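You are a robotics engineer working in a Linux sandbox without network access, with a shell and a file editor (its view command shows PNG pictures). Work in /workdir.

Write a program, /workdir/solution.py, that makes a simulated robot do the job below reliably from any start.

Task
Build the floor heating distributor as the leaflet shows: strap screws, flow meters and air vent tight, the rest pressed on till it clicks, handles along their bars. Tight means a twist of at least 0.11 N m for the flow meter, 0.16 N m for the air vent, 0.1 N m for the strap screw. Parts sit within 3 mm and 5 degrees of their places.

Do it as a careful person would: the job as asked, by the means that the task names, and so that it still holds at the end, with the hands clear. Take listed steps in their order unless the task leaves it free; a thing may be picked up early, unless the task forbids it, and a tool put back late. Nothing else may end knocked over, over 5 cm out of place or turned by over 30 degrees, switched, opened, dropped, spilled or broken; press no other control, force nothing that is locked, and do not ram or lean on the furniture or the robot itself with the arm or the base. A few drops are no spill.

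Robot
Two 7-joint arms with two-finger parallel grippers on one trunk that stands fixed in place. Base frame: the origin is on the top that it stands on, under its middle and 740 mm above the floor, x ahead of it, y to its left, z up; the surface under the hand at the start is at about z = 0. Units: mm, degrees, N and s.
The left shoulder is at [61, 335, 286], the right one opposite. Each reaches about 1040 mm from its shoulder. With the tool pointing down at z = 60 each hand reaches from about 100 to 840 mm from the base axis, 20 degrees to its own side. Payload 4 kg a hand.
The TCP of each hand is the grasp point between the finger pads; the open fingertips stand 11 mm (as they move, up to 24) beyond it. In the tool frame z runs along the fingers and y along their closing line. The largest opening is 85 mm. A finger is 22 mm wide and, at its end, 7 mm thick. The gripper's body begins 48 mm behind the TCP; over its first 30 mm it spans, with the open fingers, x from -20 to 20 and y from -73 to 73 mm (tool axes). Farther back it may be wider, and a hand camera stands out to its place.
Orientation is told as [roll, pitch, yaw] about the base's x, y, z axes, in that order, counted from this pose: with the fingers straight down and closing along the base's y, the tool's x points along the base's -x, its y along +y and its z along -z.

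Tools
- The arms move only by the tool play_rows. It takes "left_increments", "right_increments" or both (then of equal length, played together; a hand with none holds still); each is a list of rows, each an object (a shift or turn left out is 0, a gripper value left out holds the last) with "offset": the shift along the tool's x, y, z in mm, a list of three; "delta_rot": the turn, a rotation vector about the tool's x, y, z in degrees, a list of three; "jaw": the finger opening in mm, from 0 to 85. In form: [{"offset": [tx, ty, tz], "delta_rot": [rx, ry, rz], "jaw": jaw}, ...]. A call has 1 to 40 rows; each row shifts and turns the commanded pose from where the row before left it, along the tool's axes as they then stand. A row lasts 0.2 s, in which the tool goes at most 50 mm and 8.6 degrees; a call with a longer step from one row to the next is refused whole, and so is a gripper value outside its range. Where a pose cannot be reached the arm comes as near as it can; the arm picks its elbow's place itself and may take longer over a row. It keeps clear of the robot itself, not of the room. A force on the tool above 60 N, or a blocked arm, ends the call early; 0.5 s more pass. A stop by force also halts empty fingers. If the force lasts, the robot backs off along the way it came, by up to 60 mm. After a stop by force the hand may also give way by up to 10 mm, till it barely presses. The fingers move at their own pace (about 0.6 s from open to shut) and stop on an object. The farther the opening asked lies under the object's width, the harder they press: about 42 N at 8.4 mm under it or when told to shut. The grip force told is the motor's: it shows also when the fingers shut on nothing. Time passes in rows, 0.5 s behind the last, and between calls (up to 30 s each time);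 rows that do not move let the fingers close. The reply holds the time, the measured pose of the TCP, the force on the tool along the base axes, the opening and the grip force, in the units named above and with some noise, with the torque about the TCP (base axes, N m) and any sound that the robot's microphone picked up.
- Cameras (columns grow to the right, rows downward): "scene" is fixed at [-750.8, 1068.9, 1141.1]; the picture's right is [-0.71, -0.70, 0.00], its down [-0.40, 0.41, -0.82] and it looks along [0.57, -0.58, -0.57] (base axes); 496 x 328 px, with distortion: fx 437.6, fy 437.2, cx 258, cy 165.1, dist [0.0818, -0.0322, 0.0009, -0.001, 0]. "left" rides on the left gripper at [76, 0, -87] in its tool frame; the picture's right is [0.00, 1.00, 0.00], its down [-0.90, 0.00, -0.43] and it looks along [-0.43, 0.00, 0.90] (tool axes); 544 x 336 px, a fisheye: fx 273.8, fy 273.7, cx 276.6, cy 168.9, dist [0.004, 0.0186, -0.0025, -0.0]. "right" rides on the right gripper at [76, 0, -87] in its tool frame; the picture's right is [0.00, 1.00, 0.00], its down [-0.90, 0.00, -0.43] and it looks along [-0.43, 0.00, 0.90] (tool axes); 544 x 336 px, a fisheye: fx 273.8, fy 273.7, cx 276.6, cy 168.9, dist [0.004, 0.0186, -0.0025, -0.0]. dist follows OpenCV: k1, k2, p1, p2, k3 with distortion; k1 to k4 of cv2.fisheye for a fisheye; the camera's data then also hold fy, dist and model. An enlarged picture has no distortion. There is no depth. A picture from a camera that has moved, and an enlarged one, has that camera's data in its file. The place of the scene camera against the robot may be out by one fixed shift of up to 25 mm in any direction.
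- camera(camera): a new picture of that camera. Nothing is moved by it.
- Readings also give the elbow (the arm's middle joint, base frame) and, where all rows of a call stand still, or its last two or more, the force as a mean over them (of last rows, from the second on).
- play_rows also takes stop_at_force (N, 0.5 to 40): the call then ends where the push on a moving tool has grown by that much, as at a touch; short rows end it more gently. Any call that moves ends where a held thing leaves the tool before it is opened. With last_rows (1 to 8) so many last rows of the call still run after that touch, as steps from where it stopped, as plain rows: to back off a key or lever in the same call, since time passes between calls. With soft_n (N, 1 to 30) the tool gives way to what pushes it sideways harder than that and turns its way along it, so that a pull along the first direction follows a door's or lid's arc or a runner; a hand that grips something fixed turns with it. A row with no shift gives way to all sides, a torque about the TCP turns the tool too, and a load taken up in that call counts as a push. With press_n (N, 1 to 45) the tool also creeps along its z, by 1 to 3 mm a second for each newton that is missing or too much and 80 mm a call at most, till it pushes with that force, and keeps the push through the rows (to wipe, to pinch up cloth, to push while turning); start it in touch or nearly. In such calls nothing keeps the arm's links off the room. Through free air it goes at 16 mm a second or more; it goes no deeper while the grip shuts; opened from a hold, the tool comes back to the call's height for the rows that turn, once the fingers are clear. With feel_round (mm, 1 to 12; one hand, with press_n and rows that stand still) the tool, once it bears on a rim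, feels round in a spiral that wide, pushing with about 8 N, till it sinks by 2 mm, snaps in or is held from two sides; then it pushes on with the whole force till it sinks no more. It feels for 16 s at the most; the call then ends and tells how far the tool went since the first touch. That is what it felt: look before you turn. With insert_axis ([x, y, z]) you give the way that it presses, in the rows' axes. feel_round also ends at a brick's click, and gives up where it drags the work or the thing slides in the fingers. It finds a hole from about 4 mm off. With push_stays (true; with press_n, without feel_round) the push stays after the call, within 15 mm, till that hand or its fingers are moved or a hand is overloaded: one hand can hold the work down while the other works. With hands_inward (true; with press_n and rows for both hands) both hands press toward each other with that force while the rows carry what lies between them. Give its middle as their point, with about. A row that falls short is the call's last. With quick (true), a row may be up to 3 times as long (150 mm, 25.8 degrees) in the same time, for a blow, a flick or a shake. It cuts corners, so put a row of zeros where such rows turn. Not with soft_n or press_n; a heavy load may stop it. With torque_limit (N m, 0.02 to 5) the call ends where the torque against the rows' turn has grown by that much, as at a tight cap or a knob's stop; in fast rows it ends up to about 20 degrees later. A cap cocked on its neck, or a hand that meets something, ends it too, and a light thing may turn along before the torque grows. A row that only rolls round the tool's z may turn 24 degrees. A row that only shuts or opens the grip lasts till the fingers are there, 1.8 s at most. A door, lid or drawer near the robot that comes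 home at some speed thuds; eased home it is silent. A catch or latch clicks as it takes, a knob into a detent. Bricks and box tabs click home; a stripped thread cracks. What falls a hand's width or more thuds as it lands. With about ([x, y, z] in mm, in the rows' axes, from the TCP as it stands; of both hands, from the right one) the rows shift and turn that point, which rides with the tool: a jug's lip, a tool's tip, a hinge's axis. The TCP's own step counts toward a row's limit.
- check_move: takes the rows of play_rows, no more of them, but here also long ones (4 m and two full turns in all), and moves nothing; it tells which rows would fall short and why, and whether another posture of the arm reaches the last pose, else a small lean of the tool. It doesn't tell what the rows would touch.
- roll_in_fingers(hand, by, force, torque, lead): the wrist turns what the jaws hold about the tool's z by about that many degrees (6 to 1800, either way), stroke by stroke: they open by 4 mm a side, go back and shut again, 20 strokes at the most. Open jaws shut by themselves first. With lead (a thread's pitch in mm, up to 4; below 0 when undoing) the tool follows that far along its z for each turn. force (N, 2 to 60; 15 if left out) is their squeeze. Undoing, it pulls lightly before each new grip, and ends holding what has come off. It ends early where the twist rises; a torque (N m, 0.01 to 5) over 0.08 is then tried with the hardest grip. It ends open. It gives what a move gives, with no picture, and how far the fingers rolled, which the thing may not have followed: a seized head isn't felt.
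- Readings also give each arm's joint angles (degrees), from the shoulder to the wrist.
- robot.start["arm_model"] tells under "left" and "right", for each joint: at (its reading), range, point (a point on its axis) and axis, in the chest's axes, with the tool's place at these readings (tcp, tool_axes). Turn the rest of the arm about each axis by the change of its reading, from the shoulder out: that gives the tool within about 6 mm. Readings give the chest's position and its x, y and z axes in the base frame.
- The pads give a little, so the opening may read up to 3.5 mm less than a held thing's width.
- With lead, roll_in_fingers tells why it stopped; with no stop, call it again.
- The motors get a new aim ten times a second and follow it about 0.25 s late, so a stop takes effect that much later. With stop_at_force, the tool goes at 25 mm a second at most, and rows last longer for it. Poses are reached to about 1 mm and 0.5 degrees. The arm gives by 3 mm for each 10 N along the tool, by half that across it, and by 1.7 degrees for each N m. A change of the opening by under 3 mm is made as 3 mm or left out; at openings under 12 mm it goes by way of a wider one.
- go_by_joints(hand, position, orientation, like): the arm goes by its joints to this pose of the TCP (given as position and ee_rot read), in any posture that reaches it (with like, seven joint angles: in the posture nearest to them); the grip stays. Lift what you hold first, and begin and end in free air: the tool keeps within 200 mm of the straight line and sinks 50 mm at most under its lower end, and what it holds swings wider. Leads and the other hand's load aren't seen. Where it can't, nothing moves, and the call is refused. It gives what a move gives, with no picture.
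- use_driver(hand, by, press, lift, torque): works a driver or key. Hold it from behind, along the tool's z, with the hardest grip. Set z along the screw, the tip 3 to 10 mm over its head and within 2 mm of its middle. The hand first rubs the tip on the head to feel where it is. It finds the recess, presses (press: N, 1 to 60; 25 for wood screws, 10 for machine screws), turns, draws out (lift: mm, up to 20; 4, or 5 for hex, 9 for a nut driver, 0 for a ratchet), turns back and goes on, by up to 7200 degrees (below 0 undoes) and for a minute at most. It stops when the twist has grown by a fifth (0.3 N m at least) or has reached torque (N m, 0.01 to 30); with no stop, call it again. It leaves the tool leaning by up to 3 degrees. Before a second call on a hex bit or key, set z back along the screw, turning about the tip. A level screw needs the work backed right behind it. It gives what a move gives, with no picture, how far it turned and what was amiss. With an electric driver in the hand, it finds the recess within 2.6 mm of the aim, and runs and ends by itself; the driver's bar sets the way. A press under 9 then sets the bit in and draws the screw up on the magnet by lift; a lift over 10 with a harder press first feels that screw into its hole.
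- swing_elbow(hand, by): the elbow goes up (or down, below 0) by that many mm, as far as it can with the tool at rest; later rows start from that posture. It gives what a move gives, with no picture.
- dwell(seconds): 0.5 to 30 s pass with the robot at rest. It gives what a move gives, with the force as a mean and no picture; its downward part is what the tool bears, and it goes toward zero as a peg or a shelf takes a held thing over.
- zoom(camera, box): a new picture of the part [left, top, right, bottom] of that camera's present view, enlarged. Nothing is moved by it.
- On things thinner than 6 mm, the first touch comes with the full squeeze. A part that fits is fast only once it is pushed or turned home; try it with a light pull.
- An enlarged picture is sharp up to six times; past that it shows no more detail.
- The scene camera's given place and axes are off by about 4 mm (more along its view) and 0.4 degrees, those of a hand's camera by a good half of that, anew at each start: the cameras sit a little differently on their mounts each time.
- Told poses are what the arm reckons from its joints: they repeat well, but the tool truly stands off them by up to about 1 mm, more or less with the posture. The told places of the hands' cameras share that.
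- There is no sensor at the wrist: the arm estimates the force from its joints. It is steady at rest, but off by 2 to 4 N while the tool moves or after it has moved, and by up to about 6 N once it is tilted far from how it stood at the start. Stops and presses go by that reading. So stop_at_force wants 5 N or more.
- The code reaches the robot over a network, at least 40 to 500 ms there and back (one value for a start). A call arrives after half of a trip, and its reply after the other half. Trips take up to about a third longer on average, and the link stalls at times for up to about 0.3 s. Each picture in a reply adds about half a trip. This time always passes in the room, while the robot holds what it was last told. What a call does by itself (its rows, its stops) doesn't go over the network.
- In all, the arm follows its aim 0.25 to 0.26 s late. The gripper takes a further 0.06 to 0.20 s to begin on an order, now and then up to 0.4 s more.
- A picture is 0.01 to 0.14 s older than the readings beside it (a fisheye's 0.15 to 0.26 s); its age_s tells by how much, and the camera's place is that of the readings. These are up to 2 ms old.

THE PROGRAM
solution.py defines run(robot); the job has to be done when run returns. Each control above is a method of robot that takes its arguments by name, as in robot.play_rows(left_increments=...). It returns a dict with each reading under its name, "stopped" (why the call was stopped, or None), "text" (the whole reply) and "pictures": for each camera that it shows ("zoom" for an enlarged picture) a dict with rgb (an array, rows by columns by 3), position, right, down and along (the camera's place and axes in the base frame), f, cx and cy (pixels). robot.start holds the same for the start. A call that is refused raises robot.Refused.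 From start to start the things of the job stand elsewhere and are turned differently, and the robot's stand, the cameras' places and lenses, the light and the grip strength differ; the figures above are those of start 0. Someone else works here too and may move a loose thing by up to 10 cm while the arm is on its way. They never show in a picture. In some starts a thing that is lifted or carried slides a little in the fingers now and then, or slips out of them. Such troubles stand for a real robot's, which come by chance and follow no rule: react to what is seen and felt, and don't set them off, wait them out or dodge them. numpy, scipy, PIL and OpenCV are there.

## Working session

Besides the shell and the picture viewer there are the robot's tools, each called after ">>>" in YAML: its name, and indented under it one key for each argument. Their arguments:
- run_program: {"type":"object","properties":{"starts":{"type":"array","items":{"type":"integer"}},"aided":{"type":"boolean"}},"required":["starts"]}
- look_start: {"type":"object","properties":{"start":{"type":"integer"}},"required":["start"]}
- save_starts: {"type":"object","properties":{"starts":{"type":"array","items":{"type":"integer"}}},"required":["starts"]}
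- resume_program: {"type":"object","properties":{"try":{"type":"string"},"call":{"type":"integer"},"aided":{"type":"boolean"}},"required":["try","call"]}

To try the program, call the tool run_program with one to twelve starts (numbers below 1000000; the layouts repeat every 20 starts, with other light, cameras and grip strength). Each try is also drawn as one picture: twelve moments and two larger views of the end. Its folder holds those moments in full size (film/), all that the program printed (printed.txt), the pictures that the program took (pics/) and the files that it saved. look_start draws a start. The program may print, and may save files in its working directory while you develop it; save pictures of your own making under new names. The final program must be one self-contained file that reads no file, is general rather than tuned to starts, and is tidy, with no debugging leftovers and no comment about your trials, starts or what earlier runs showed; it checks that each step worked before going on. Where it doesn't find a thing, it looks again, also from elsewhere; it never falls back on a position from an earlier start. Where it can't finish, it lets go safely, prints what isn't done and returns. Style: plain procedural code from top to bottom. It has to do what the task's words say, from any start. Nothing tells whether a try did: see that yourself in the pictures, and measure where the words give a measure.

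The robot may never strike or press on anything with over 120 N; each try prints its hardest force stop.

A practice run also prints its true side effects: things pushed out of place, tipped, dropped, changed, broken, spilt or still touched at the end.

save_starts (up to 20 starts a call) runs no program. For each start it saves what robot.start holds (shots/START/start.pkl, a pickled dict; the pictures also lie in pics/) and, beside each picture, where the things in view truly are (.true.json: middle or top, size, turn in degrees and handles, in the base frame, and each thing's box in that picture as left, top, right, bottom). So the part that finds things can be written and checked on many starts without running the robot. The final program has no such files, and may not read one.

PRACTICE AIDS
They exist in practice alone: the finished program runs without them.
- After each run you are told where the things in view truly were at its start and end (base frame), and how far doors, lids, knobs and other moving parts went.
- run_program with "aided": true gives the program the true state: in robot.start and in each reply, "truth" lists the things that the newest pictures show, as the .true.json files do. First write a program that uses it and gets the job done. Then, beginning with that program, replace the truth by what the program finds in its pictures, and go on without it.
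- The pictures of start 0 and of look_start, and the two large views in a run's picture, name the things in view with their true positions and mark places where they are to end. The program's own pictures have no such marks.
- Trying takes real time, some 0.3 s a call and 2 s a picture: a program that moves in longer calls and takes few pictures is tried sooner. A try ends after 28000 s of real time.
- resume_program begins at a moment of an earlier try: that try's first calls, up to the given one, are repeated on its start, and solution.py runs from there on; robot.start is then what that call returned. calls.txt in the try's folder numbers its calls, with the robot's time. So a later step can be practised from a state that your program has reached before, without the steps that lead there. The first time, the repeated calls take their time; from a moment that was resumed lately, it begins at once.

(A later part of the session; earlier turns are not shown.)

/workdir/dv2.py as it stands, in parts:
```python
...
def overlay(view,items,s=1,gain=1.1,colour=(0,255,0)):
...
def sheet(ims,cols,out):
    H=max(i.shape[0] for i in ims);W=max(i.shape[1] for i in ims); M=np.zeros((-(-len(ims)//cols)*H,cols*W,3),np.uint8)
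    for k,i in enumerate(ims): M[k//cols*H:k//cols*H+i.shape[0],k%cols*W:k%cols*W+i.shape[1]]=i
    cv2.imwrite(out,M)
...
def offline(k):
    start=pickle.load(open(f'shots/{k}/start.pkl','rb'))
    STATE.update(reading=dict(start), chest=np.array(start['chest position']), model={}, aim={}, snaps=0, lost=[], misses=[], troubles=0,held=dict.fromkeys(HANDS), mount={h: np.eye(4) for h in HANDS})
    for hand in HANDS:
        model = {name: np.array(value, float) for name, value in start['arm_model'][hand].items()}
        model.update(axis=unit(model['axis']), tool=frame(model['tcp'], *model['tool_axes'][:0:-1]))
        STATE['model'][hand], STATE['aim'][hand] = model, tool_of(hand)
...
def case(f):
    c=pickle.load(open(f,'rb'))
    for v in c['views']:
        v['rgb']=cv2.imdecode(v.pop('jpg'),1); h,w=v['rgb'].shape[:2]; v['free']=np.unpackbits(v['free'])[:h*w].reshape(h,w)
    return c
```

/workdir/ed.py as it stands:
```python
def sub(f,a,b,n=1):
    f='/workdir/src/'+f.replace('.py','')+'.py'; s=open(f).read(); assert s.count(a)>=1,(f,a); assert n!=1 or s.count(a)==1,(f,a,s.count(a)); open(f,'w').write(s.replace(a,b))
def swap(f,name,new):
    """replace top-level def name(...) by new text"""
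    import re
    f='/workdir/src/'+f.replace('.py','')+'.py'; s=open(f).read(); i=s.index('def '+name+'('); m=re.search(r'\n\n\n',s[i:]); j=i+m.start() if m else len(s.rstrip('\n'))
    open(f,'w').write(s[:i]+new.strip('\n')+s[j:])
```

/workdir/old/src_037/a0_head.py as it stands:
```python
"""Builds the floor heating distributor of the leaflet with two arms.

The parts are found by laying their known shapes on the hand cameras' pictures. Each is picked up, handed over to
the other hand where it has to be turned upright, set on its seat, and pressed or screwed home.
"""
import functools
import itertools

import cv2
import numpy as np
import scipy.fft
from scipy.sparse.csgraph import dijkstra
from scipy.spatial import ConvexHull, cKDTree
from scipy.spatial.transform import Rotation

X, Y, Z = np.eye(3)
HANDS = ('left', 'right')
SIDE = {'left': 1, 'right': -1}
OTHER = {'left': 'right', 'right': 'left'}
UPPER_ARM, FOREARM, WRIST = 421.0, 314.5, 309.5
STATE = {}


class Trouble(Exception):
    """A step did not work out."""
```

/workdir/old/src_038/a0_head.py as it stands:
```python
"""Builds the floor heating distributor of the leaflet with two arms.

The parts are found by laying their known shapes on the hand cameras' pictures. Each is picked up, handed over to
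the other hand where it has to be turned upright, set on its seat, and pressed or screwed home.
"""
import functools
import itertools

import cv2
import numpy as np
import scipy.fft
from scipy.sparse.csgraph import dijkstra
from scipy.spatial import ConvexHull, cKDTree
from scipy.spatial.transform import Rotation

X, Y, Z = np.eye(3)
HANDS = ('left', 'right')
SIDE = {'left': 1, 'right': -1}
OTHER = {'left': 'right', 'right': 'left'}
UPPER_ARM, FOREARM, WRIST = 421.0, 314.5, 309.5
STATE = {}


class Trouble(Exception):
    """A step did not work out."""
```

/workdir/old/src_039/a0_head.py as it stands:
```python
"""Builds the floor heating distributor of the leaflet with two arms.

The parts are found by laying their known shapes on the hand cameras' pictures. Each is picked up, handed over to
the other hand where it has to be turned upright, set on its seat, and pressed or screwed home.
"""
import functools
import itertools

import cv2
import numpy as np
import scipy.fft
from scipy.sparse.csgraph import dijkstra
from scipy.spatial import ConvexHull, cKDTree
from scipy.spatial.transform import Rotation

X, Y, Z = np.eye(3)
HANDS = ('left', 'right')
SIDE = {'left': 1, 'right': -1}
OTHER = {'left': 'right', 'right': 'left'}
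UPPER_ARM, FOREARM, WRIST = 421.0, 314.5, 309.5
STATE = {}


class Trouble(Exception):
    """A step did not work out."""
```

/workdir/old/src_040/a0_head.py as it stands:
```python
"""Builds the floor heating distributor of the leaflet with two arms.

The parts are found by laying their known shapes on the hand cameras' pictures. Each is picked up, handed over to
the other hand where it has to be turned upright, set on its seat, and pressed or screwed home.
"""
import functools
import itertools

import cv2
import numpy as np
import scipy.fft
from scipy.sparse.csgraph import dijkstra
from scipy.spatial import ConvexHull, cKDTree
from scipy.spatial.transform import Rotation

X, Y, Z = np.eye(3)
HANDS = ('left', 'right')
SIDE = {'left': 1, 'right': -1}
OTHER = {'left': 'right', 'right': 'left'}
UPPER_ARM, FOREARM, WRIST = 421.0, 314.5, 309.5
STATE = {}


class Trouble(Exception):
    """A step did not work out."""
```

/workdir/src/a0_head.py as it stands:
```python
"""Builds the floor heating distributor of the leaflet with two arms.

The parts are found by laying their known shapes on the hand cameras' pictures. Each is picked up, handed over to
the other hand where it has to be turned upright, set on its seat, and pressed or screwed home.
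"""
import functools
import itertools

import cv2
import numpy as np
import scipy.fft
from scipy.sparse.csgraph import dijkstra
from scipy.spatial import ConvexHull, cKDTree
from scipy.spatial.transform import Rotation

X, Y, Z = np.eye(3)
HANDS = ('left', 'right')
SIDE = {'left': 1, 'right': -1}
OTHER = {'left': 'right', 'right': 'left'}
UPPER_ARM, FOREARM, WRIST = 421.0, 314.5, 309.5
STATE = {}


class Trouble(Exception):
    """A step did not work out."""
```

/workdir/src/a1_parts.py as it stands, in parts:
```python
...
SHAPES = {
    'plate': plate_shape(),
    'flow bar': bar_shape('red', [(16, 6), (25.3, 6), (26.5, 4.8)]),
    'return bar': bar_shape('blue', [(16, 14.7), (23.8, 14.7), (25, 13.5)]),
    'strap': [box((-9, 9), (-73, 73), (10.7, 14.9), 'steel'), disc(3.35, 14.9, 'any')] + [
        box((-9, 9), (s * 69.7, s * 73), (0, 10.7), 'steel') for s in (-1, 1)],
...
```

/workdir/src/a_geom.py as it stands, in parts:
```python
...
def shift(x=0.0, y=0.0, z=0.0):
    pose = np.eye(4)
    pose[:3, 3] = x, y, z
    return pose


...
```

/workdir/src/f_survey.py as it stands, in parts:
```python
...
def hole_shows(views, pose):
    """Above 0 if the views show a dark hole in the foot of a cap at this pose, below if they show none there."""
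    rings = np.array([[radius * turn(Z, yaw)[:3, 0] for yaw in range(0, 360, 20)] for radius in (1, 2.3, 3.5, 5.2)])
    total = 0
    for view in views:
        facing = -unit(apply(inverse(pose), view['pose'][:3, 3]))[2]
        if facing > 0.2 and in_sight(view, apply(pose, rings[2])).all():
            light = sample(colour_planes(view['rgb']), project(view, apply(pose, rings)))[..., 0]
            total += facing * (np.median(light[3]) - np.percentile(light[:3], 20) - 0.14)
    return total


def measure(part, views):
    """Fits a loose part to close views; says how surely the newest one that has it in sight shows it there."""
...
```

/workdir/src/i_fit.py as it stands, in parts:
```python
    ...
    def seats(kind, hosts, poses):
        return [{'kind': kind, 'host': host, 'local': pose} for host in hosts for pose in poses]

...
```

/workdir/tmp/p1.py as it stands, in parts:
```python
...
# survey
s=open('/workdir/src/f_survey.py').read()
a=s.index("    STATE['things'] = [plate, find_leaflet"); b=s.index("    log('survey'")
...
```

```bash
cd /workdir; cat src/i_fit.py src/z_run.py; cat devlog.py
```

```text
# ---------------------------------------------------------------- fitting a part

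# How far above its final place a part comes to rest before it is pressed or screwed home, and from how far above
# that it cannot miss its seat any more.
SEATING = {'flow bar': (0, 4), 'return bar': (0, 4), 'strap': (0, 1.1), 'screw': (6.2, 2.7), 'flow meter': (5.8, 1.8),
           'lock ring': (2, 2), 'actuator': (1.2, 2), 'thermometer': (5.6, 1.8), 'air vent': (5.6, 1.8), 'cap': (1.8, 2.5),
           'red handle': (1.5, 3.5), 'blue handle': (1.5, 3.5)}
# The twist that counts as tight, and how high above the part's foot the fingertips work when it is home.
TIGHT = {'screw': (0.1, 17.6), 'flow meter': (0.11, 33), 'air vent': (0.16, 30)}
UNLATCHED = ('flow bar', 'return bar', 'strap')


def leaflet_seats(plate):
    """The leaflet's steps in their order: each part's kind, the seat of what carries it, and its pose on that."""
    def seats(kind, hosts, poses):
        return [{'kind': kind, 'host': host, 'local': pose} for host in hosts for pose in poses]

    base = [{'part': plate}]
    flow = seats('flow bar', base, [shift(52, 0, 59.5) @ turn(Z, -90)])
    back = seats('return bar', base, [shift(-52, 0, 59.5) @ turn(Z, -90)])
    straps = seats('strap', base, [shift(0, y, 64.9) @ turn(Z, 90) for y in (-92, 92)])
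    meters = seats('flow meter', flow, [shift(x, 0, 16.3) for x in (-50, 0, 50)])
    vent = seats('air vent', flow, [shift(128, 0, 16.1)])
    bars = sorted(flow + back, key=lambda seat: min(
        [abs(middle_of(bar)[1] - plate['pose'][1, 3]) for bar in things_of(seat['kind'])], default=999))
    return (bars + straps + seats('screw', straps, [shift(z=-1.4)]) + meters + seats('lock ring', meters, [shift(z=12.5)])
            + seats('actuator', back, [shift(x, 0, 16.1) for x in (-50, 0, 50)])
            + seats('thermometer', back, [shift(128, 0, 15.3)]) + vent + seats('cap', vent, [shift(z=47)])
            + seats('blue handle', back, [shift(-142, 0, 25)]) + seats('red handle', flow, [shift(-142, 0, 25)]))


def press(hand, force, aside=np.zeros(3), **options):
    """Pushes straight down for a while, shifting aside or feeling round if told to; returns the tool's height."""
    shares = np.zeros(4) if options else np.minimum(np.arange(1, 15) / 6, 1)
    reply = play(hand, [STATE['aim'][hand] @ shift(*aside * share) for share in shares], press_n=force,
                 insert_axis=(-tool_of(hand)[2, :3]).tolist(), **options)
    tool = tool_of(hand)
    for _ in range(5):
        STATE['aim'][hand] = shift(z=-0.3 * max(reply[hand + '_ft_force'][2] - 3, 0)) @ tool
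        reply = play(hand, [tool] * 2)
        if reply[hand + '_ft_force'][2] < 8:
            break
    return tool[2, 3]


def look_at_seat(hand, seat):
    """From just above a seat, measures where the thing that carries it is."""
    host, part = seat['host']['part'], STATE['held'][hand]
    held_pose(hand)
    spots = [[x, 0, 0] for x in (-92, 92)] if 'bar' in part['kind'] else [[0, 0, 10]]
    views = [behind(snap(hand, apply(place_of(seat), spot), 190 if host['kind'] == 'plate' else 120),
                    standing(but=host) + [part]) for spot in spots]
    keep_case('t', views, host, hand=hand)  #dev
    pose, edges = fit(views, SHAPES[host['kind']], host['pose'], (0, 1), (2.5, 1.5, 1), count=1200)
    log('  host', host['kind'], (pose - host['pose'])[:2, 3].round(1), round(edges, 2), quiet=True); draw('t_' + part['kind'], views[0], [part, {**host, 'pose': pose}])  #dev
    if edges > 0.25 and miss(pose, host['pose']) < 4:
        host['pose'] = pose


def hook_on(hand, place, side):
    """Hooks a strap's nearer leg over one bar and swings the other down; returns the pose that it is to end in."""
    grasp = STATE['held'][hand]['grasp']
    near = np.sign(apply(inverse(grasp), 20 * Z)[1])
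    outward, toe = np.sign(side @ place[:3, 0]), shift(y=near * 69.7)

    def tool(out, along, up, tilt):
        return place @ shift(outward * out, near * along, up) @ toe @ turn(X, -near * tilt) @ inverse(grasp @ toe)

    move(hand, tool(1.6, 3.5, 16, 5), within=0.8)
    if feel_way(hand, tool(1.6, 3.5, 3, 5), 5) > 3:
        raise Trouble('the strap did not go onto its seat')
    play(hand, between(STATE['aim'][hand], tool(1.6, -5, 3, 5), 0.7), stop_at_force=11)
    along = near * apply(inverse(place) @ held_pose(hand), toe[:3, 3])[1] - 69.7
    log('  hook', round(along, 1), STATE['reading'][hand + '_ft_force'], (inverse(place) @ held_pose(hand) @ toe)[:3, 3].round(1))  #dev
    along = float(np.clip(along, -3.5, 1))
    play(hand, [tool(0.9, along + 0.1, 3, tilt) for tilt in (5, 4, 3, 2)] + [tool(0.3, along + 0.3, 3, tilt) for tilt in (1, 0)])
    return tool(0.1, along + 0.7, 0, 0)


def peck(hand, goal, toward, engaged):
    """Lifts a screw a little and sets it down again, round about, till it drops into its thread."""
    for k in range(12):
        aside = shift(*(0.9 if k < 6 else 1.6) * turn(Z, heading(toward) + 60 * k + 30 * (k > 5))[:3, 0]) @ goal
        play(hand, [shift(z=tool_of(hand)[2, 3] + 1.5 - goal[2, 3]) @ aside] * 2)
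        left = feel_way(hand, shift(z=-3) @ aside, 5) - 3
        log('  peck', k, round(heading(toward)), (tool_of(hand) - goal)[:3, 3].round(1), quiet=True)  #dev
        if left < engaged:
            break
    return left


def set_on(hand, seat, spin):
    """Lowers the held part onto its seat, feeling for it where need be; a push fit is pushed in at once."""
    part = STATE['held'][hand]
    kind, (proud, engaged) = part['kind'], SEATING[part['kind']]
    come_over(use(hand), shift(z=proud) @ place_of(seat) @ turn(Z, spin) @ inverse(part['grasp']))
    planned = part['grasp']
    if not check_hold(hand):
        give_up_hold(part)
    if miss(planned, part['grasp']) > 2.5 and plan_seating(hand, part, seat) != spin:
        return
    look_at_seat(hand, seat)
    goal = shift(z=proud) @ place_of(seat) @ turn(Z, spin) @ inverse(part['grasp'])
    if kind == 'strap':
        goal = hook_on(hand, place_of(seat) @ turn(Z, spin), (place_of(seat) - seat['host']['part']['pose'])[:3, 3])
    else:
        above = 8 - gap(widened(height_map(standing()), 4), apply(goal, load_skin(hand)))
        move(hand, shift(z=max(above, 0)) @ goal, within=0.8)
    snaps = STATE['snaps']
    left = feel_way(hand, shift(z=-3) @ goal, 5, 18) - 3
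    log('  down', kind, (tool_of(hand) - goal)[:3, 3].round(1))  #dev
    if left > engaged and kind == 'screw':
        left = peck(hand, goal, (place_of(seat['host']) - place_of(seat))[:3, 3], engaged)
    elif left > engaged:
        left = press(hand, 10 if kind in UNLATCHED else 7, feel_round=2 if kind == 'strap' else 4) - goal[2, 3]
        log('  felt', kind, (tool_of(hand) - goal)[:3, 3].round(1))  #dev
    if left > engaged and 'bar' in kind:
        left = press(hand, 10, aside=apply(inverse(tool_of(hand)), goal[:3, 3]) * Y) - goal[2, 3]
        log('  centred', kind, (tool_of(hand) - goal)[:3, 3].round(1))  #dev
    if left > engaged + 1.2 or not grips(hand, part['width']):
        back_out(hand, airspace())
        if not (grips(hand, part['width']) and remeasure_hold(hand, see_hold(hand, hand))):
            give_up_hold(part)
        raise Trouble(f'the {kind} did not go onto its seat')
    if kind not in TIGHT and kind not in UNLATCHED:
        press(hand, 28)
        log('  pushed', kind, (tool_of(hand) - goal)[:3, 3].round(1))  #dev
    let_go(hand, 8)
    part.update(seat=seat, pose=place_of(seat) @ turn(Z, spin))
    seat.update(part=part, hand=hand, tool=goal, snaps=snaps)


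def upright_tool(hand, seat):
    """The tool pointing down along the seat's axis, turned as it is, with its middle on the seat."""
    return frame(place_of(seat)[:3, 3], -place_of(seat)[:3, 2], tool_of(hand)[:3, 1])


def touch_top(hand, seat, force=0):
    """Feels the top of a seated part with the fingertips, and may press it; returns how far it stands proud."""
    part, tool = seat['part'], upright_tool(hand, seat)
    opening = 21 if part['kind'] == 'lock ring' else 0
    tool = shift(z=-gap(height_map([part]), apply(tool, gripper_skin(opening)))) @ tool
    clear = shift(z=SEATING[part['kind']][0] + 7) @ tool
    move(hand, shift(z=clear[2, 3] - tool_of(hand)[2, 3]) @ STATE['aim'][hand])
    move(hand, clear, jaw=opening)
    set_jaws(hand, opening)
    proud = feel_way(hand, shift(z=-4) @ tool, 5, 20) - 4
    if force and proud > -3:
        proud = press(hand, force) - tool[2, 3]
    move(hand, clear)
    log('  top', part['kind'], round(proud, 1), 'force', force, 'snapped', STATE['snaps'] > seat['snaps'], quiet=True)  #dev
    return proud


def press_home(hand, seat):
    """Presses a part from above unless it has clicked already; returns how far it stands proud in the end."""
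    for force in (36 * (seat['kind'] in UNLATCHED or STATE['snaps'] == seat['snaps']), 45, 45):
        proud = touch_top(hand, seat, force)
        seat['slack'] = seat['kind'] not in UNLATCHED and STATE['snaps'] == seat['snaps']
        if proud < -3.5 or proud < 1.4 and not seat['slack']:
            break
    return proud


def roll_tight(hand, seat, level):
    """Rolls a part with the tool at this level till the twist stops it twice running; returns whether it does."""
    stopped = False
    for _ in range(12):
        tool = upright_tool(hand, seat)
        move(hand, shift(z=level - tool[2, 3]) @ tool, within=0.4)
        z0 = tool_of(hand)[2, 3]  #dev
        reply = call('roll_in_fingers', hand=hand, by=200 if stopped else 720, force=30, lead=0.05,
                     torque=1.5 * TIGHT[seat['kind']][0])
        log('  roll', round(z0 - level, 1), (tool_of(hand) - shift(z=level - tool[2, 3]) @ tool)[:3, 3].round(1), round(angle_between(tool_of(hand)[:3, 2], -Z), 1), opening_of(hand), quiet=True)  #dev
        STATE['aim'][hand] = tool_of(hand)
        again, stopped = stopped, 'torque asked for' in reply['text'] or 'too hard' in reply['text']
        if again and stopped and (abs(reply.get('fingers rolled', 0)) < 25 or 'too hard' in reply['text']):
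            return True
        if 'nothing' in reply['text']:
            break
    return False


def screw_home(hand, seat):
    """Screws a part in with the fingers; returns how far it stands proud in the end."""
    kind, width = seat['kind'], PINCHES[seat['kind']][0][2]
    for attempt in range(4):
        tool = shift(z=TIGHT[kind][1] + fingertip(width)) @ upright_tool(hand, seat)
        set_jaws(hand, width + 8)
        move(hand, tool, 10, within=0.8)
        level = tool[2, 3]
        if kind == 'screw':
            level += feel_way(hand, shift(z=-4) @ tool, 5) - 4 + 0.7 - 0.2 * attempt
            log('  floor', round(level - tool[2, 3], 1), quiet=True)  #dev
        seat['slack'] = not roll_tight(hand, seat, level)
        proud = touch_top(hand, seat)
        if proud < -2 or proud > 13 or proud < 1.6 and not seat['slack']:
            break
    return proud


# ---------------------------------------------------------------- the job

def loose_parts(*kinds):
    return [thing for thing in standing() if thing['kind'] in (kinds or COUNTS) and not thing.get('seat')]


def distance(a, b):
    """The gap between two things."""
    a, b = (apply(thing['pose'], SKINS[thing['kind']][::4]) for thing in (a, b))
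    return cKDTree(a).query(b)[0].min()


def in_the_way(part, seat):
    """A loose part that lies where this one is to go, or that could not be taken any more once it is there."""
    fitted = {'kind': seat['kind'], 'pose': place_of(seat)}
    widely = [{**fitted, 'pose': shift(x, y) @ fitted['pose']} for x in (-3, 3) for y in (-3, 3)]
    for other in loose_parts():
        rest_of = [thing for thing in standing(but=other) if thing is not part]
        apart = distance(other, fitted)
        if other is not part and (apart < 15 or apart < 90 and not plan_pick(other, None, rest_of + widely)):
            if plan_pick(other, None, standing(but=other)):
                return other
    return None


def choose(seat):
    """The part to pick up next: one for the seat, or one that has to be moved aside first."""
    kind = seat['kind']
    while STATE['lost']:
        search(*STATE['lost'].pop())
    if not loose_parts(kind):
        search(kind)
    parts = sorted(loose_parts(kind), key=lambda part: np.linalg.norm(middle_of(part) - place_of(seat)[:3, 3]))
    for part in parts:
        if plan_pick(part, None, standing(but=part)):
            return in_the_way(part, seat) or part
    neighbours = sorted(loose_parts(), key=lambda other: distance(other, parts[0]))[1:]
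    return next((other for other in neighbours if distance(other, parts[0]) < 60
                 and plan_pick(other, None, standing(but=other))), parts[0])


def make_fast(seat):
    """Screws or presses home the part that has been set on a seat; one that will not go counts as loose again."""
    hand = use(seat['hand'])
    if np.linalg.norm((tool_of(hand) - seat['tool'])[:3, 3]) > 25:
        come_over(hand, seat['tool'])
    proud = (screw_home if seat['kind'] in TIGHT else press_home)(hand, seat)
    gone = proud < (-2 if seat['kind'] == 'screw' else -3.5)
    seat['done'] = not gone and proud < 1.6
    if not seat['done']:
        part = seat.pop('part')
        part['seat'] = None
        if gone:
            forget(part)
        raise Trouble(f'the {seat["kind"]} is not home')


def advance(seat):
    """Does the next thing that brings a part nearer to being home on this seat."""
    hand = next((hand for hand in HANDS if STATE['held'][hand]), None)
    part = STATE['held'].get(hand)
    if seat.get('part'):
        make_fast(seat)
    elif part is None:
        part = choose(seat)
        pick(part, seat if part['kind'] == seat['kind'] else None)
    elif part['kind'] != seat['kind'] or part['rough'] or part['troubles'] > 2:
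        put_aside(hand)
    elif (spin := plan_seating(hand, part, seat)) is not None:
        set_on(hand, seat, spin)
    elif (plan := plan_handover(hand, part, seat)):
        hand_over(hand, plan)
    else:
        put_aside(hand)


def install(seat):
    """Fits one part, starting over from where things stand after each trouble."""
    STATE['troubles'] = 0
    for _ in range(90):
        try:
            advance(seat)
        except Trouble as trouble:
            print(f'{trouble}; trying again')
            log('trouble', trouble, quiet=True)  #dev
            STATE['troubles'] += 6 if 'was found' in str(trouble) else 1
            if STATE['troubles'] > 24:
                raise
            recover()
        if seat.get('done'):
            seat.pop('maps', None)
            log('done', seat['kind'], quiet=True)  #dev
            return
    raise Trouble(f'the {seat["kind"]} could not be brought to its seat')


def finish():
    """Lays down whatever is still held, and takes the hands away."""
    for step in [recover] + [functools.partial(action, hand) for action in (put_down_if_held, park) for hand in HANDS]:
        try:
            step()
        except Trouble as trouble:
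            print(trouble)


def put_down_if_held(hand):
    if STATE['held'][hand]:
        put_aside(hand)


def run(robot):
    seats = []
    try:
        wake(robot)
        seats = leaflet_seats(survey())
        for seat in seats:
            install(seat)
    except Trouble as trouble:
        print(f'stopping, since {trouble}')
    finish()
    left = [seat['kind'] for seat in seats if not seat.get('done') or seat['slack']] if seats else ['everything']
    print('not done: ' + ', '.join(left) if left else 'the distributor is built')
    log('end')  #dev


import pickle, time, os
_N = [0, 0]
_LOG = open('log.txt', 'a') if __name__ != '__main__' else None
def log(*a, quiet=False):
    line = '%.0f #%d ' % (STATE['reading']['time'], _N[0]) + ' '.join(str(x.tolist() if isinstance(x, np.ndarray) else x) for x in a)
    if a[0] == 'end': line += ' cpu %.0f rss %.0f' % (time.process_time(), __import__('resource').getrusage(0).ru_maxrss / 1024)
    if _LOG: _LOG.write(line + '\n'); _LOG.flush()
    else: print(line)
def log_call(control, arguments, reply):
    _N[0] += 1
    extra = [l for l in reply['text'].splitlines() if not l.startswith(('time', 'left_', 'right_', 'chest')) and 'joints allow' not in l]
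    extra = [l.replace('the force on the tool changed by as much as was asked', 'touch').split('; the commanded pose')[0] for l in extra]
    if control == 'roll_in_fingers' and 'fingers rolled' not in reply: log('KEYS', list(reply))
    if control != 'zoom' and (extra or reply['stopped']): log('    >', control, {k: v for k, v in arguments.items() if 'incr' not in k and k not in ('like', 'insert_axis')}, ' | '.join(extra)[:300])
def keep_views(name, views):
    if KEEP: pickle.dump([{**{k: v for k, v in w.items() if k not in ('maps', 'free')}, 'free': np.packbits(w['free'] > 0.5)} for w in views if w], open(name + '.pkl', 'wb'))
def draw(name, view, items):
    im = view['rgb'][:, :, ::-1].copy()
    for t in items:
        eye = apply(inverse(t['pose']), view['pose'][:3, 3]); sc = view['f'] / np.linalg.norm(eye)
        P, _ = outline(SHAPES[t['kind']], eye, 3 / sc)
        u = project(view, apply(t['pose'], P)).round().astype(int); u = u[((u >= 0) & (u < im.shape[1::-1])).all(1)]
        im[u[:, 1], u[:, 0]] = (0, 255, 0)
    _N[1] += 1
    cv2.imwrite('d%04d_%03d_%s.jpg' % (_N[0], _N[1], name.replace(' ', '_')), im, [1, 92])
def packed(w):
    return {**{k: v for k, v in w.items() if k not in ('maps', 'free', 'screens', 'rgb')}, 'free': np.packbits(w['free'] > 0.5), 'jpg': cv2.imencode('.jpg', w['rgb'], [1, 98, cv2.IMWRITE_JPEG_SAMPLING_FACTOR, cv2.IMWRITE_JPEG_SAMPLING_FACTOR_444])[1]}
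def plain(t): return {k: v for k, v in t.items() if k in ('kind', 'pose', 'grasp', 'width')}
def keep_case(name, views, part, **more):
    if KEEP: pickle.dump({'views': [packed(w) for w in views], 'part': plain(part), 'others': [plain(t) for t in standing(but=part)], 'tools': {h: tool_of(h) for h in HANDS}, **more}, open('c%04d_%s_%s.pkl' % (_N[0], name, part['kind'].replace(' ', '_')), 'wb'))
NAMES = {'bracket strap': 'strap', 'valve actuator': 'actuator', 'red valve handle': 'red handle', 'blue valve handle': 'blue handle', 'strap screw': 'screw'}
def off_truth(part):
    mid = apply(part['pose'], [-9.3, 0, -3]) if 'bar' in part['kind'] else middle_of(part)
    tr = STATE['reading'].get('truth') or []; tr = tr.get('things', []) if isinstance(tr, dict) else tr
    ts = [t for t in tr if NAMES.get(t['name'], t['name']) == part['kind']]
    if not ts: return ''
    t = min(ts, key=lambda t: np.linalg.norm(mid - t['centre']))
    if np.linalg.norm(mid - t['centre']) > 60: return ''
    return 'ERR %s tilt %.0f/%d' % ((mid - t['centre']).round().astype(int).tolist(), angle_between(part['pose'][:3, 2], Z), t['tilt'])
def change_of(part, pose, tool):
    return str((inverse(tool)[:3, :3] @ apply(pose - part['pose'], MIDDLES[part['kind']])).round(1).tolist()) + str(rotvec(inverse(tool) @ pose @ inverse(part['pose']) @ tool).round(1).tolist())
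KEEP = True
def inject(hand): return None
```

```bash
cd /workdir; cat > tmp/e.py <<'E'
from ed import *
sub('src/i_fit.py', "'cap': (1.8, 2.5)", "'cap': (2.2, 2.5)")
sub('src/i_fit.py', "seats('cap', vent, [shift(z=47)])", "seats('cap', vent, [shift(z=46.2)])")
sub('src/f_survey.py', "for radius in (1, 2.3, 3.5, 5.2)])", "for radius in (1, 2.3, 3.3, 4.1, 5.3)])")
sub('src/f_survey.py', "np.median(light[3]) - np.percentile(light[:3], 20) - 0.14", "np.median(light[4]) - np.percentile(light[:4], 16) - 0.14")
E
PYTHONPATH=/workdir:$PYTHONPATH python tmp/e.py; cat tmp/remeas.py; cat tmp/capm.py; cat dv2.py; ls runs | tail -40; nproc; free -g
```

```text
exec(open('/workdir/dv2.py').read())
offline(17)
L=[]
def log(*a,quiet=False): L.append(a)
for d in sys.argv[1:]:
    old={int(l.split()[1][1:]):l for l in open(d+'/log.txt') if '  measure' in l}
    for f in sorted(glob.glob(d+'/c*_m_*.pkl')):
        c=case(f); STATE['things']=c['others']+[c['part']]; s=measure(c['part'],c['views']); n=int(f.split('/c')[1][:4])
        m=re.search(r'(\[.*?\]) ([\d.]+) ([\d.]+)',old[n]); p=np.array(eval(m[1]))
        if abs(s-float(m[2]))>0.06 or np.abs(p-middle_of(c['part'])).max()>0.8: print(f[5:],len(c['views']),m[2],round(s,2),(middle_of(c['part'])-p).round(1),old[n].split(m[3])[-1].strip())
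exec(open('/workdir/dv2.py').read())
offline(17); STATE['troubles']=1
def log(*a,quiet=False): pass
ims=[]
for f in [f for d in sys.argv[1:] for f in sorted(glob.glob(f'runs/045_start{d}/c*_m_cap.pkl'))]:
    c=case(f); part=c['part']; STATE['things']=c['others']+[part]; s=measure(part,c['views'])
    if s<0.35: continue
    p=part['pose']; q=p@shift(z=15)@turn(X,180)
    v=max(c['views'],key=lambda v:abs(unit(apply(inverse(p),v['pose'][:3,3]))[2]))
    facing=-unit(apply(inverse(p),v['pose'][:3,3]))[2]
    im=overlay(v,[(SHAPES['cap']+[disc(4.2,0,'any')],p)],1,1.6); u=project(v,middle_of(part)).astype(int); im=np.pad(im,((90,90),(90,90),(0,0)))[u[1]:u[1]+180,u[0]:u[0]+180].copy()
    cv2.putText(im,'%.2f %.2f f%.1f'%(hole_shows(c['views'],p),hole_shows(c['views'],q),facing),(2,14),0,0.5,(0,255,255)); cv2.putText(im,'%s %.2f n%d'%(f.split('/c')[1][:4],s,len(c['views'])),(2,174),0,0.5,(0,255,255)); ims.append(im)
sheet(ims,10,'tmp/m_%s.png'%sys.argv[1])
import pickle,glob,re,os,sys,time,json
os.chdir('/workdir')
for f in ['src/a0_head.py','src/a_geom.py','src/a1_parts.py','src/a2_hand.py']+sorted(glob.glob('src/[b-z]*.py')): exec(compile(open(f).read(),f,'exec'))
def views_of(run,name='small'):
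    vs=pickle.load(open(f'{run}/{name}.pkl','rb'))
    for v in vs:
        h,w=v['rgb'].shape[:2]; v['free']=np.unpackbits(v['free'])[:h*w].reshape(h,w)
    return vs
def photo_mosaic(vs,z=10,s=1.0,box=(-70,760,-790,790)):
    xs=np.arange(box[1],box[0],-1/s); ys=np.arange(box[3],box[2],-1/s); P=np.dstack([*np.meshgrid(xs,ys,indexing='ij'),np.full((len(xs),len(ys)),z)])
    out=np.zeros(P.shape,np.uint8); best=np.full(P.shape[:2],1e9)
    for v in vs:
        u=project(v,P).astype(np.float32); c=on_plane(v,[272,272],z)[0]
        d=np.abs(P[...,:2]-c[:2]).max(2)+1e3*(cv2.remap(v['free'],u,None,1)<0.99); m=d<best
        out[m]=cv2.remap(v['rgb'],u,None,1)[m]; best[m]=d[m]
    return out[:,:,::-1].copy()
def overlay(view,items,s=1,gain=1.1,colour=(0,255,0)):
    im=cv2.resize(np.clip(view['rgb'][:,:,::-1]*gain,0,255).astype(np.uint8),None,fx=s,fy=s)
    for shape,pose in items:
        eye=apply(inverse(pose),view['pose'][:3,3]); sc=view['f']/np.linalg.norm(eye)
        P,_=outline(shape,eye,3/sc/s)
        for u in project(view,apply(pose,P)):
            x,y=((u+0.5)*s-0.5).round().astype(int)
            if 0<=x<im.shape[1] and 0<=y<im.shape[0]: im[y,x]=colour
    return im
def sheet(ims,cols,out):
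    H=max(i.shape[0] for i in ims);W=max(i.shape[1] for i in ims); M=np.zeros((-(-len(ims)//cols)*H,cols*W,3),np.uint8)
    for k,i in enumerate(ims): M[k//cols*H:k//cols*H+i.shape[0],k%cols*W:k%cols*W+i.shape[1]]=i
    cv2.imwrite(out,M)
RUNS={int(d.split('start')[1])%20:d for d in sorted(glob.glob('runs/03[123]_start*')) if os.path.exists(d+'/small.pkl')}
NAMES={'bracket strap':'strap','valve actuator':'actuator','red valve handle':'red handle','blue valve handle':'blue handle','strap screw':'screw'}
def truth_of(k):
    out=[]
    for f in glob.glob(f'shots/{k}/pics/*.true.json'):
        for t in json.load(open(f))['things']:
            kind=NAMES.get(t['name'],t['name'])
            if kind not in SHAPES or any(o[0]==kind and np.linalg.norm(np.subtract(o[2]['centre'],t['centre']))<3 for o in out): continue
            c=corners_of(SHAPES[kind]); mid=(c.min(0)+c.max(0))/2
            if 'bar' in kind: mid=np.array([-9.3,0,-3]); R=turn(Z,t['yaw'])@turn(X,t['tilt'])
            else: R=turn(Z,t['yaw'])@turn(Y,t['tilt'])
            out.append((kind,shift(*t['centre'])@R@shift(*-mid),t))
    return out
def log(*a,quiet=False): print(*a)
def draw(*a): pass
def offline(k):
    start=pickle.load(open(f'shots/{k}/start.pkl','rb'))
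    STATE.update(reading=dict(start), chest=np.array(start['chest position']), model={}, aim={}, snaps=0, lost=[], misses=[], troubles=0,held=dict.fromkeys(HANDS), mount={h: np.eye(4) for h in HANDS})
    for hand in HANDS:
        model = {name: np.array(value, float) for name, value in start['arm_model'][hand].items()}
        model.update(axis=unit(model['axis']), tool=frame(model['tcp'], *model['tool_axes'][:0:-1]))
        STATE['model'][hand], STATE['aim'][hand] = model, tool_of(hand)
def inject(hand): return None
def keep_case(*a,**k): pass
def off_truth(p): return ''
def change_of(part, pose, tool):
    return str((inverse(tool)[:3, :3] @ apply(pose - part['pose'], MIDDLES[part['kind']])).round(1).tolist()) + str(rotvec(inverse(tool) @ pose @ inverse(part['pose']) @ tool).round(1).tolist())
def case(f):
    c=pickle.load(open(f,'rb'))
    for v in c['views']:
        v['rgb']=cv2.imdecode(v.pop('jpg'),1); h,w=v['rgb'].shape[:2]; v['free']=np.unpackbits(v['free'])[:h*w].reshape(h,w)
    return c
037_start8
037_start9
038_start1
038_start10
038_start13
038_start14
038_start3
038_start6
038_start7
038_start8
039_start11
039_start12
039_start13
039_start14
039_start15
039_start16
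039_start17
039_start18
039_start6
039_start7
040_start400
040_start401
040_start402
040_start403
040_start404
040_start405
040_start408
040_start409
040_start410
040_start415
040_start417
040_start419
045_start400
045_start401
045_start403
045_start503
045_start505
045_start535
045_start557
045_start558
2
               total        used        free      shared  buff/cache   available
Mem:               3           0           3           0           0           3
Swap:              0           0           0Traceback (most recent call last):
  File "/workdir/tmp/e.py", line 2, in <module>
    sub('src/i_fit.py', "'cap': (1.8, 2.5)", "'cap': (2.2, 2.5)")
    ~~~^^^^^^^^^^^^^^^^^^^^^^^^^^^^^^^^^^^^^^^^^^^^^^^^^^^^^^^^^^
  File "/workdir/ed.py", line 2, in sub
    f='/workdir/src/'+f.replace('.py','')+'.py'; s=open(f).read(); assert s.count(a)>=1,(f,a); assert n!=1 or s.count(a)==1,(f,a,s.count(a)); open(f,'w').write(s.replace(a,b))
                                                   ~~~~^^^
FileNotFoundError: [Errno 2] No such file or directory: '/workdir/src/src/i_fit.py'
```

```bash
cd /workdir; cat ed.py; sed -i "s#'src/#'#" tmp/e.py; PYTHONPATH=/workdir:$PYTHONPATH python tmp/e.py; (time python tmp/remeas.py runs/040_start403 runs/040_start400 runs/040_start401 runs/040_start402 runs/040_start404 runs/040_start405 > tmp/r1.txt 2>&1) 2>&1 | grep real & (time python tmp/remeas.py runs/040_start408 runs/040_start409 runs/040_start410 runs/040_start415 runs/040_start417 runs/040_start419 > tmp/r2.txt 2>&1) 2>&1 | grep real; wait; cat tmp/r1.txt tmp/r2.txt | cut -c1-150
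```

```text
def sub(f,a,b,n=1):
    f='/workdir/src/'+f.replace('.py','')+'.py'; s=open(f).read(); assert s.count(a)>=1,(f,a); assert n!=1 or s.count(a)==1,(f,a,s.count(a)); open(f,'w').write(s.replace(a,b))
def swap(f,name,new):
    """replace top-level def name(...) by new text"""
    import re
    f='/workdir/src/'+f.replace('.py','')+'.py'; s=open(f).read(); i=s.index('def '+name+'('); m=re.search(r'\n\n\n',s[i:]); j=i+m.start() if m else len(s.rstrip('\n'))
    open(f,'w').write(s[:i]+new.strip('\n')+s[j:])
real	1m3.691s
real	1m26.146s
040_start403/c1255_m_air_vent.pkl 2 0.18 0.17 [1.2 4.1 0. ] 
040_start400/c0194_m_actuator.pkl 3 0.6 0.49 [-1.6 -1.4  3.1] ERR [-1, 1, 0] tilt 92/90
040_start400/c0260_m_return_bar.pkl 2 0.61 0.56 [0.8 0.8 5.4] ERR [0, 1, 1] tilt 2/0
040_start400/c0294_m_return_bar.pkl 2 0.52 0.48 [-2.7  0.2 -2. ] ERR [4, -2, 8] tilt 3/0
040_start400/c0349_m_return_bar.pkl 3 0.49 0.59 [-1.2  0.8 -6.6] ERR [1, 1, 6] tilt 0/0
040_start400/c0407_m_return_bar.pkl 2 0.62 0.58 [-0.4  1.6  3. ] ERR [-1, 1, 3] tilt 3/0
040_start401/c0410_m_screw.pkl 1 0.2 0.22 [ 0.6  1.  -0. ] ERR [-5, 1, 1] tilt 79/79
040_start401/c1680_m_cap.pkl 1 0.89 0.81 [ 0.  -0.   0.5] 
040_start404/c0320_m_strap.pkl 2 0.13 0.38 [ 3.5  0.8 -1. ] 
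040_start404/c0537_m_screw.pkl 1 0.08 0.07 [-0.6 -1.2 -0. ] 
040_start405/c0853_m_actuator.pkl 2 0.81 0.84 [0.1 0.1 1. ] ERR [0, 0, 0] tilt 90/90
040_start405/c1133_m_cap.pkl 2 0.77 0.7 [ 0.  -0.1  0.5] 
040_start409/c1234_m_cap.pkl 1 0.88 0.81 [-0.  -0.1  0.5] 
040_start415/c0199_m_return_bar.pkl 2 0.57 0.57 [0.  0.1 2.9] ERR [0, 0, -1] tilt 0/0
040_start415/c1163_m_cap.pkl 1 0.93 0.87 [ 0.  -0.   0.5] 
040_start415/c1232_m_blue_handle.pkl 2 0.05 0.05 [0.8 1.7 0. ] 
040_start417/c1201_m_cap.pkl 1 0.89 0.82 [-0.  -0.1  0.5] 
```

```bash
cd /workdir; grep -n "air vent" runs/040_start403/log.txt | cut -c1-170 | head -24; echo; grep -n -B3 -A6 "#320 " runs/040_start404/log.txt | cut -c1-170 | head -30; cat tmp/mock.py | head -60
```

```text
374:2833 #1149   measure air vent [140.6, 342.9, 16.0] 0.6 0.32 
375:2833 #1149 pick air vent left [141.0, 343.0, 16.0] cost 3.9 tilt 42 True 0
377:2848 #1156   measure air vent [140.7, 342.7, 16.0] 0.57 0.24 
380:2859 #1162   hold air vent moved 6.4 edges 0.16 w 30.9 [2.5, -0.2, 2.4][-0.0, -1.7, 0.0] 
381:2870 #1167   both air vent [3.6, 0.4, 14.9][-0.0, 6.6, 0.0] 0.32 0.13 2 
383:2884 #1173 trouble the air vent has slipped
385:2914 #1186   measure air vent [136.5, 334.6, 15.0] 0.61 0.32 
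386:2914 #1186 pick air vent right [136.0, 335.0, 15.0] cost 3.7 tilt 15 True 1
388:2919 #1190   measure air vent [136.6, 334.4, 16.0] 0.56 0.3 
390:2929 #1196   hold air vent moved 2.1 edges 0.35 w 31.3 [0.9, -0.3, 0.5][-0.0, 4.4, 0.0] 
391:2933 #1199   both air vent [1.2, -0.2, 0.0][0.0, 4.7, 0.0] 0.31 0.31 2 
392:2936 #1200 handover air vent [329.0, 383.0, 123.0]
393:2956 #1211   both air vent [0.3, 0.8, -0.5][0.0, -0.1, -0.0] 0.34 0.34 2 
395:2967 #1219   both air vent [0.7, 0.7, 0.1][0.0, 0.3, -0.0] 0.34 0.34 2 
396:2987 #1227   hold air vent moved 1.0 edges 0.28 w 31.5 [0.9, -0.5, 0.2][-0.0, 0.5, -0.0] 
397:2997 #1231   both air vent [-1.1, -0.2, -0.5][-0.0, -13.2, -0.0] 0.37 0.31 2 
398:3006 #1233 trouble the air vent has slid in the fingers
399:3009 #1235 aside air vent [156.0, 3.0, 55.0]
401:3062 #1255   measure air vent [160.4, -3.4, 26.5] 0.18 0.05 
402:3062 #1255 trouble the air vent is not where it was
403:3078 #1263   sweep air vent 2 [129.0, 12.0, 16.0]0.60
404:3078 #1263 found air vent [129.0, 12.0, 16.0] [-1.0, 0.0, 0.0] 
406:3109 #1276   measure air vent [128.4, 13.6, 16.0] 0.54 0.28 
407:3109 #1276 pick air vent left [128.0, 14.0, 16.0] cost 0.2 tilt 0 True 1

53-592 #308   flat 0.50 propped 0.49 [-0.3, 0.1, 0.2] 2.8
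54-592 #308   measure strap [447.1, 168.1, 7.5] 0.32 0.5 
55-592 #308 trouble the strap has moved
56:621 #320   flat 0.02 propped 0.25 [3.5, 0.6, 0.2] 8.9
57:621 #320   measure strap [451.9, 167.5, 7.5] 0.13 0.02 
58:621 #320 trouble the strap is not where it was
59-662 #334   flat 0.96 propped 0.95 [0.5, 0.0, -0.2] 5.3
60-662 #334   flat 0.85 propped 0.67 [-0.4, 1.9, 15.0] 1.4
61-662 #334   flat 0.32 propped 0.32 [4.3, 0.7, -4.4] 15.0
62-662 #334   flat 0.78 propped 0.78 [0.2, -0.6, 3.3] 1.9
63-662 #334   flat 0.76 propped 0.77 [0.2, 0.3, 3.1] 1.9
64-662 #334   flat 0.74 propped 0.73 [0.1, -0.5, 3.3] 3.1
exec(open('/workdir/dv2.py').read())
import traceback
class Fake:
    class Refused(Exception): pass
    def __init__(s,k):
        s.start=pickle.load(open(f'shots/{k}/start.pkl','rb')); s.t=0; s.n=0; s.w={h:85. for h in HANDS}; s.block={h:0 for h in HANDS}
        s.q={h:np.array(s.start[h+'_joint angles'],float) for h in HANDS}; s.cmd={}; s.low=99
    def reply(s,text=''):
        s.n+=1; r={'stopped':None,'text':text,'time':s.t}
        for h in HANDS:
            p=arm_pose(h,s.q[h])[0]
            r.update({h+'_position':p[:3,3].tolist(),h+'_ee_rot':Rotation.from_matrix((p@DOWN)[:3,:3]).as_euler('xyz',degrees=True).tolist(),h+'_joint angles':s.q[h].tolist(),h+'_grip_width':s.w[h],h+'_ft_force':[0,0,0]})
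        return r
    def play_rows(s,**a):
        for h in HANDS:
            for row in a.get(h+'_increments',[]):
                assert np.linalg.norm(row['offset'])<=50 and np.linalg.norm(row['delta_rot'])<=8.6,row
                s.cmd[h]=s.cmd.get(h,arm_pose(h,s.q[h])[0])@shift(*row['offset'])@turn(row['delta_rot'],1); s.t+=0.2
                q=follow(h,s.q[h],s.cmd[h],12)
                if q is None or joint_room(h,q)<0: print('   LIMIT',h,s.cmd[h][:3,3].round(),[f.name for f in traceback.extract_stack()[-7:-3]])
                else: s.q[h]=q
                if 'jaw' in row: s.w[h]=max(row['jaw'],s.block[h]); s.block[h]*=row['jaw']<=s.block[h]
        s.t+=.5; return s.reply()
    def go_by_joints(s,hand,position,orientation,like):
        g=shift(*position); g[:3,:3]=Rotation.from_euler('xyz',orientation,degrees=True).as_matrix(); g=g@DOWN
        q=follow(hand,np.array(like),g,12); s.t+=1+np.abs(q-s.q[hand]).max()/30; s.q[hand]=q; s.cmd[hand]=g; return s.reply()
    def roll_in_fingers(s,**a): s.t+=50; return s.reply('torque asked for')
def snap(hand,point,size): return {'x':1}
def between_fingers(v): return v
def measure(part,views):
    if rng.random()<NOISE and len(views)==1: part['pose']=shift(*rng.normal(0,1,2))@part['pose']
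    return .9
def check_hold(hand): held_pose(hand); return True
def measure_hold(*a): return True
def feel_height(*a): pass
def fit(views,shape,pose,*a,**k): return pose,0.9
def peck(*a): return 0
def look_at_seat(*a): pass
def log_call(*a): pass
def search(kind,near=None): raise Trouble(f'no {kind} was found')
_take,_top=take,touch_top
def take(hand,part,width,rough=False): STATE['robot'].block[hand]=width; _take(hand,part,width,rough)
def touch_top(*a): _top(*a); STATE['snaps']+=1; return 0
def log(*a,quiet=False):
    if (a[0] in('aside','trouble') and str(a[1])!='dropped') or VERB: EV.append(' '.join(map(str,a[:2] if a[0]=='aside' and not VERB else a)))
    if a[0]=='pick': PICK.append(a[2][0]+a[5][5:]+('' if a[6] else '!')+('R' if a[7]<0 else ''))
def survey():
    F=pickle.load(open(f'tmp/det_{K}.pkl','rb')); F=[{'kind':t['kind'],'pose':t['pose']} for t in F]
    for kind,pose,t in truth_of(K):
        if kind in COUNTS and not any(f['kind']==kind and np.linalg.norm(middle_of(f)-t['centre'])<20 for f in F): F.append({'kind':kind,'pose':pose})
        if 'bar' in kind:
            for f in F:
                if f['kind']==kind: f['pose']=pose
    F=[f for f in F if f['kind']!='cradle']; P=[f for f in F if f['kind']=='plate'][0]['pose']; F+=[{'kind':'cradle','pose':P@shift(35,y)} for y in (-235,235)]
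    STATE['things']=F
    for f in things_of('strap'): f['pose']=settled(f)
    return things_of('plate')[0]
_lift=lift
def lift(hand):
    part=STATE['held'][hand]
```

```bash
cd /workdir; cat > tmp/one.py <<'E'
exec(open('/workdir/dv2.py').read())
offline(17)
ims=[]
for f in sys.argv[2:]:
    for tr in (0,1):
        STATE['troubles']=tr
        c=case(f); part=c['part']; STATE['things']=c['others']+[part]; t=time.time(); s=measure(part,c['views']); print(f,tr,round(s,2),'%.1fs'%(time.time()-t))
    for v in c['views'][-2:]: ims.append(cv2.resize(overlay(v,[(SHAPES[part['kind']],part['pose'])],1,1.3),(400,400)))
sheet(ims,4,sys.argv[1])
E
python tmp/one.py tmp/o.png runs/040_start403/c1149_m* runs/040_start403/c1156_m* runs/040_start403/c1276_m* runs/040_start404/c0320_m* runs/040_start404/c0308_m* | cut -c1-150
```

```text
  measure air vent [140.6 342.9  16. ] 0.6 0.32 
runs/040_start403/c1149_m_air_vent.pkl 0 0.6 0.1s
  measure air vent [140.6 342.9  16. ] 0.6 0.32 
runs/040_start403/c1149_m_air_vent.pkl 1 0.6 0.3s
  flat 0.25 propped 0.31 [ 1.2 -0.   0.5] 14.9
  measure air vent [140.7 342.7  16. ] 0.58 0.25 
runs/040_start403/c1156_m_air_vent.pkl 0 0.58 0.2s
  flat 0.25 propped 0.31 [ 1.2 -0.   0.5] 14.9
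  measure air vent [140.7 342.7  16. ] 0.58 0.25 
runs/040_start403/c1156_m_air_vent.pkl 1 0.58 0.5s
  flat 0.29 propped 0.24 [-0.9 -0.4  1. ] 13.3
  measure air vent [128.4  13.6  16. ] 0.54 0.29 
runs/040_start403/c1276_m_air_vent.pkl 0 0.54 0.4s
  flat 0.29 propped 0.24 [-0.9 -0.4  1. ] 13.3
  measure air vent [128.4  13.6  16. ] 0.54 0.29 
runs/040_start403/c1276_m_air_vent.pkl 1 0.54 1.2s
  flat 0.02 propped 0.27 [ 3.5  1.  -1. ] 5.4
  measure strap [455.4 168.3   6.5] 0.38 0.27 
runs/040_start404/c0320_m_strap.pkl 0 0.38 0.5s
  flat 0.02 propped 0.27 [ 3.5  1.  -1. ] 5.4
  measure strap [455.4 168.3   6.5] 0.38 0.27 
runs/040_start404/c0320_m_strap.pkl 1 0.38 0.5s
  flat 0.50 propped 0.49 [-0.2  0.1  0.2] 2.7
  measure strap [447.1 168.1   7.5] 0.32 0.5 
runs/040_start404/c0308_m_strap.pkl 0 0.32 0.4s
  flat 0.50 propped 0.49 [-0.2  0.1  0.2] 2.7
  measure strap [447.1 168.1   7.5] 0.32 0.5 
runs/040_start404/c0308_m_strap.pkl 1 0.32 0.4s
```

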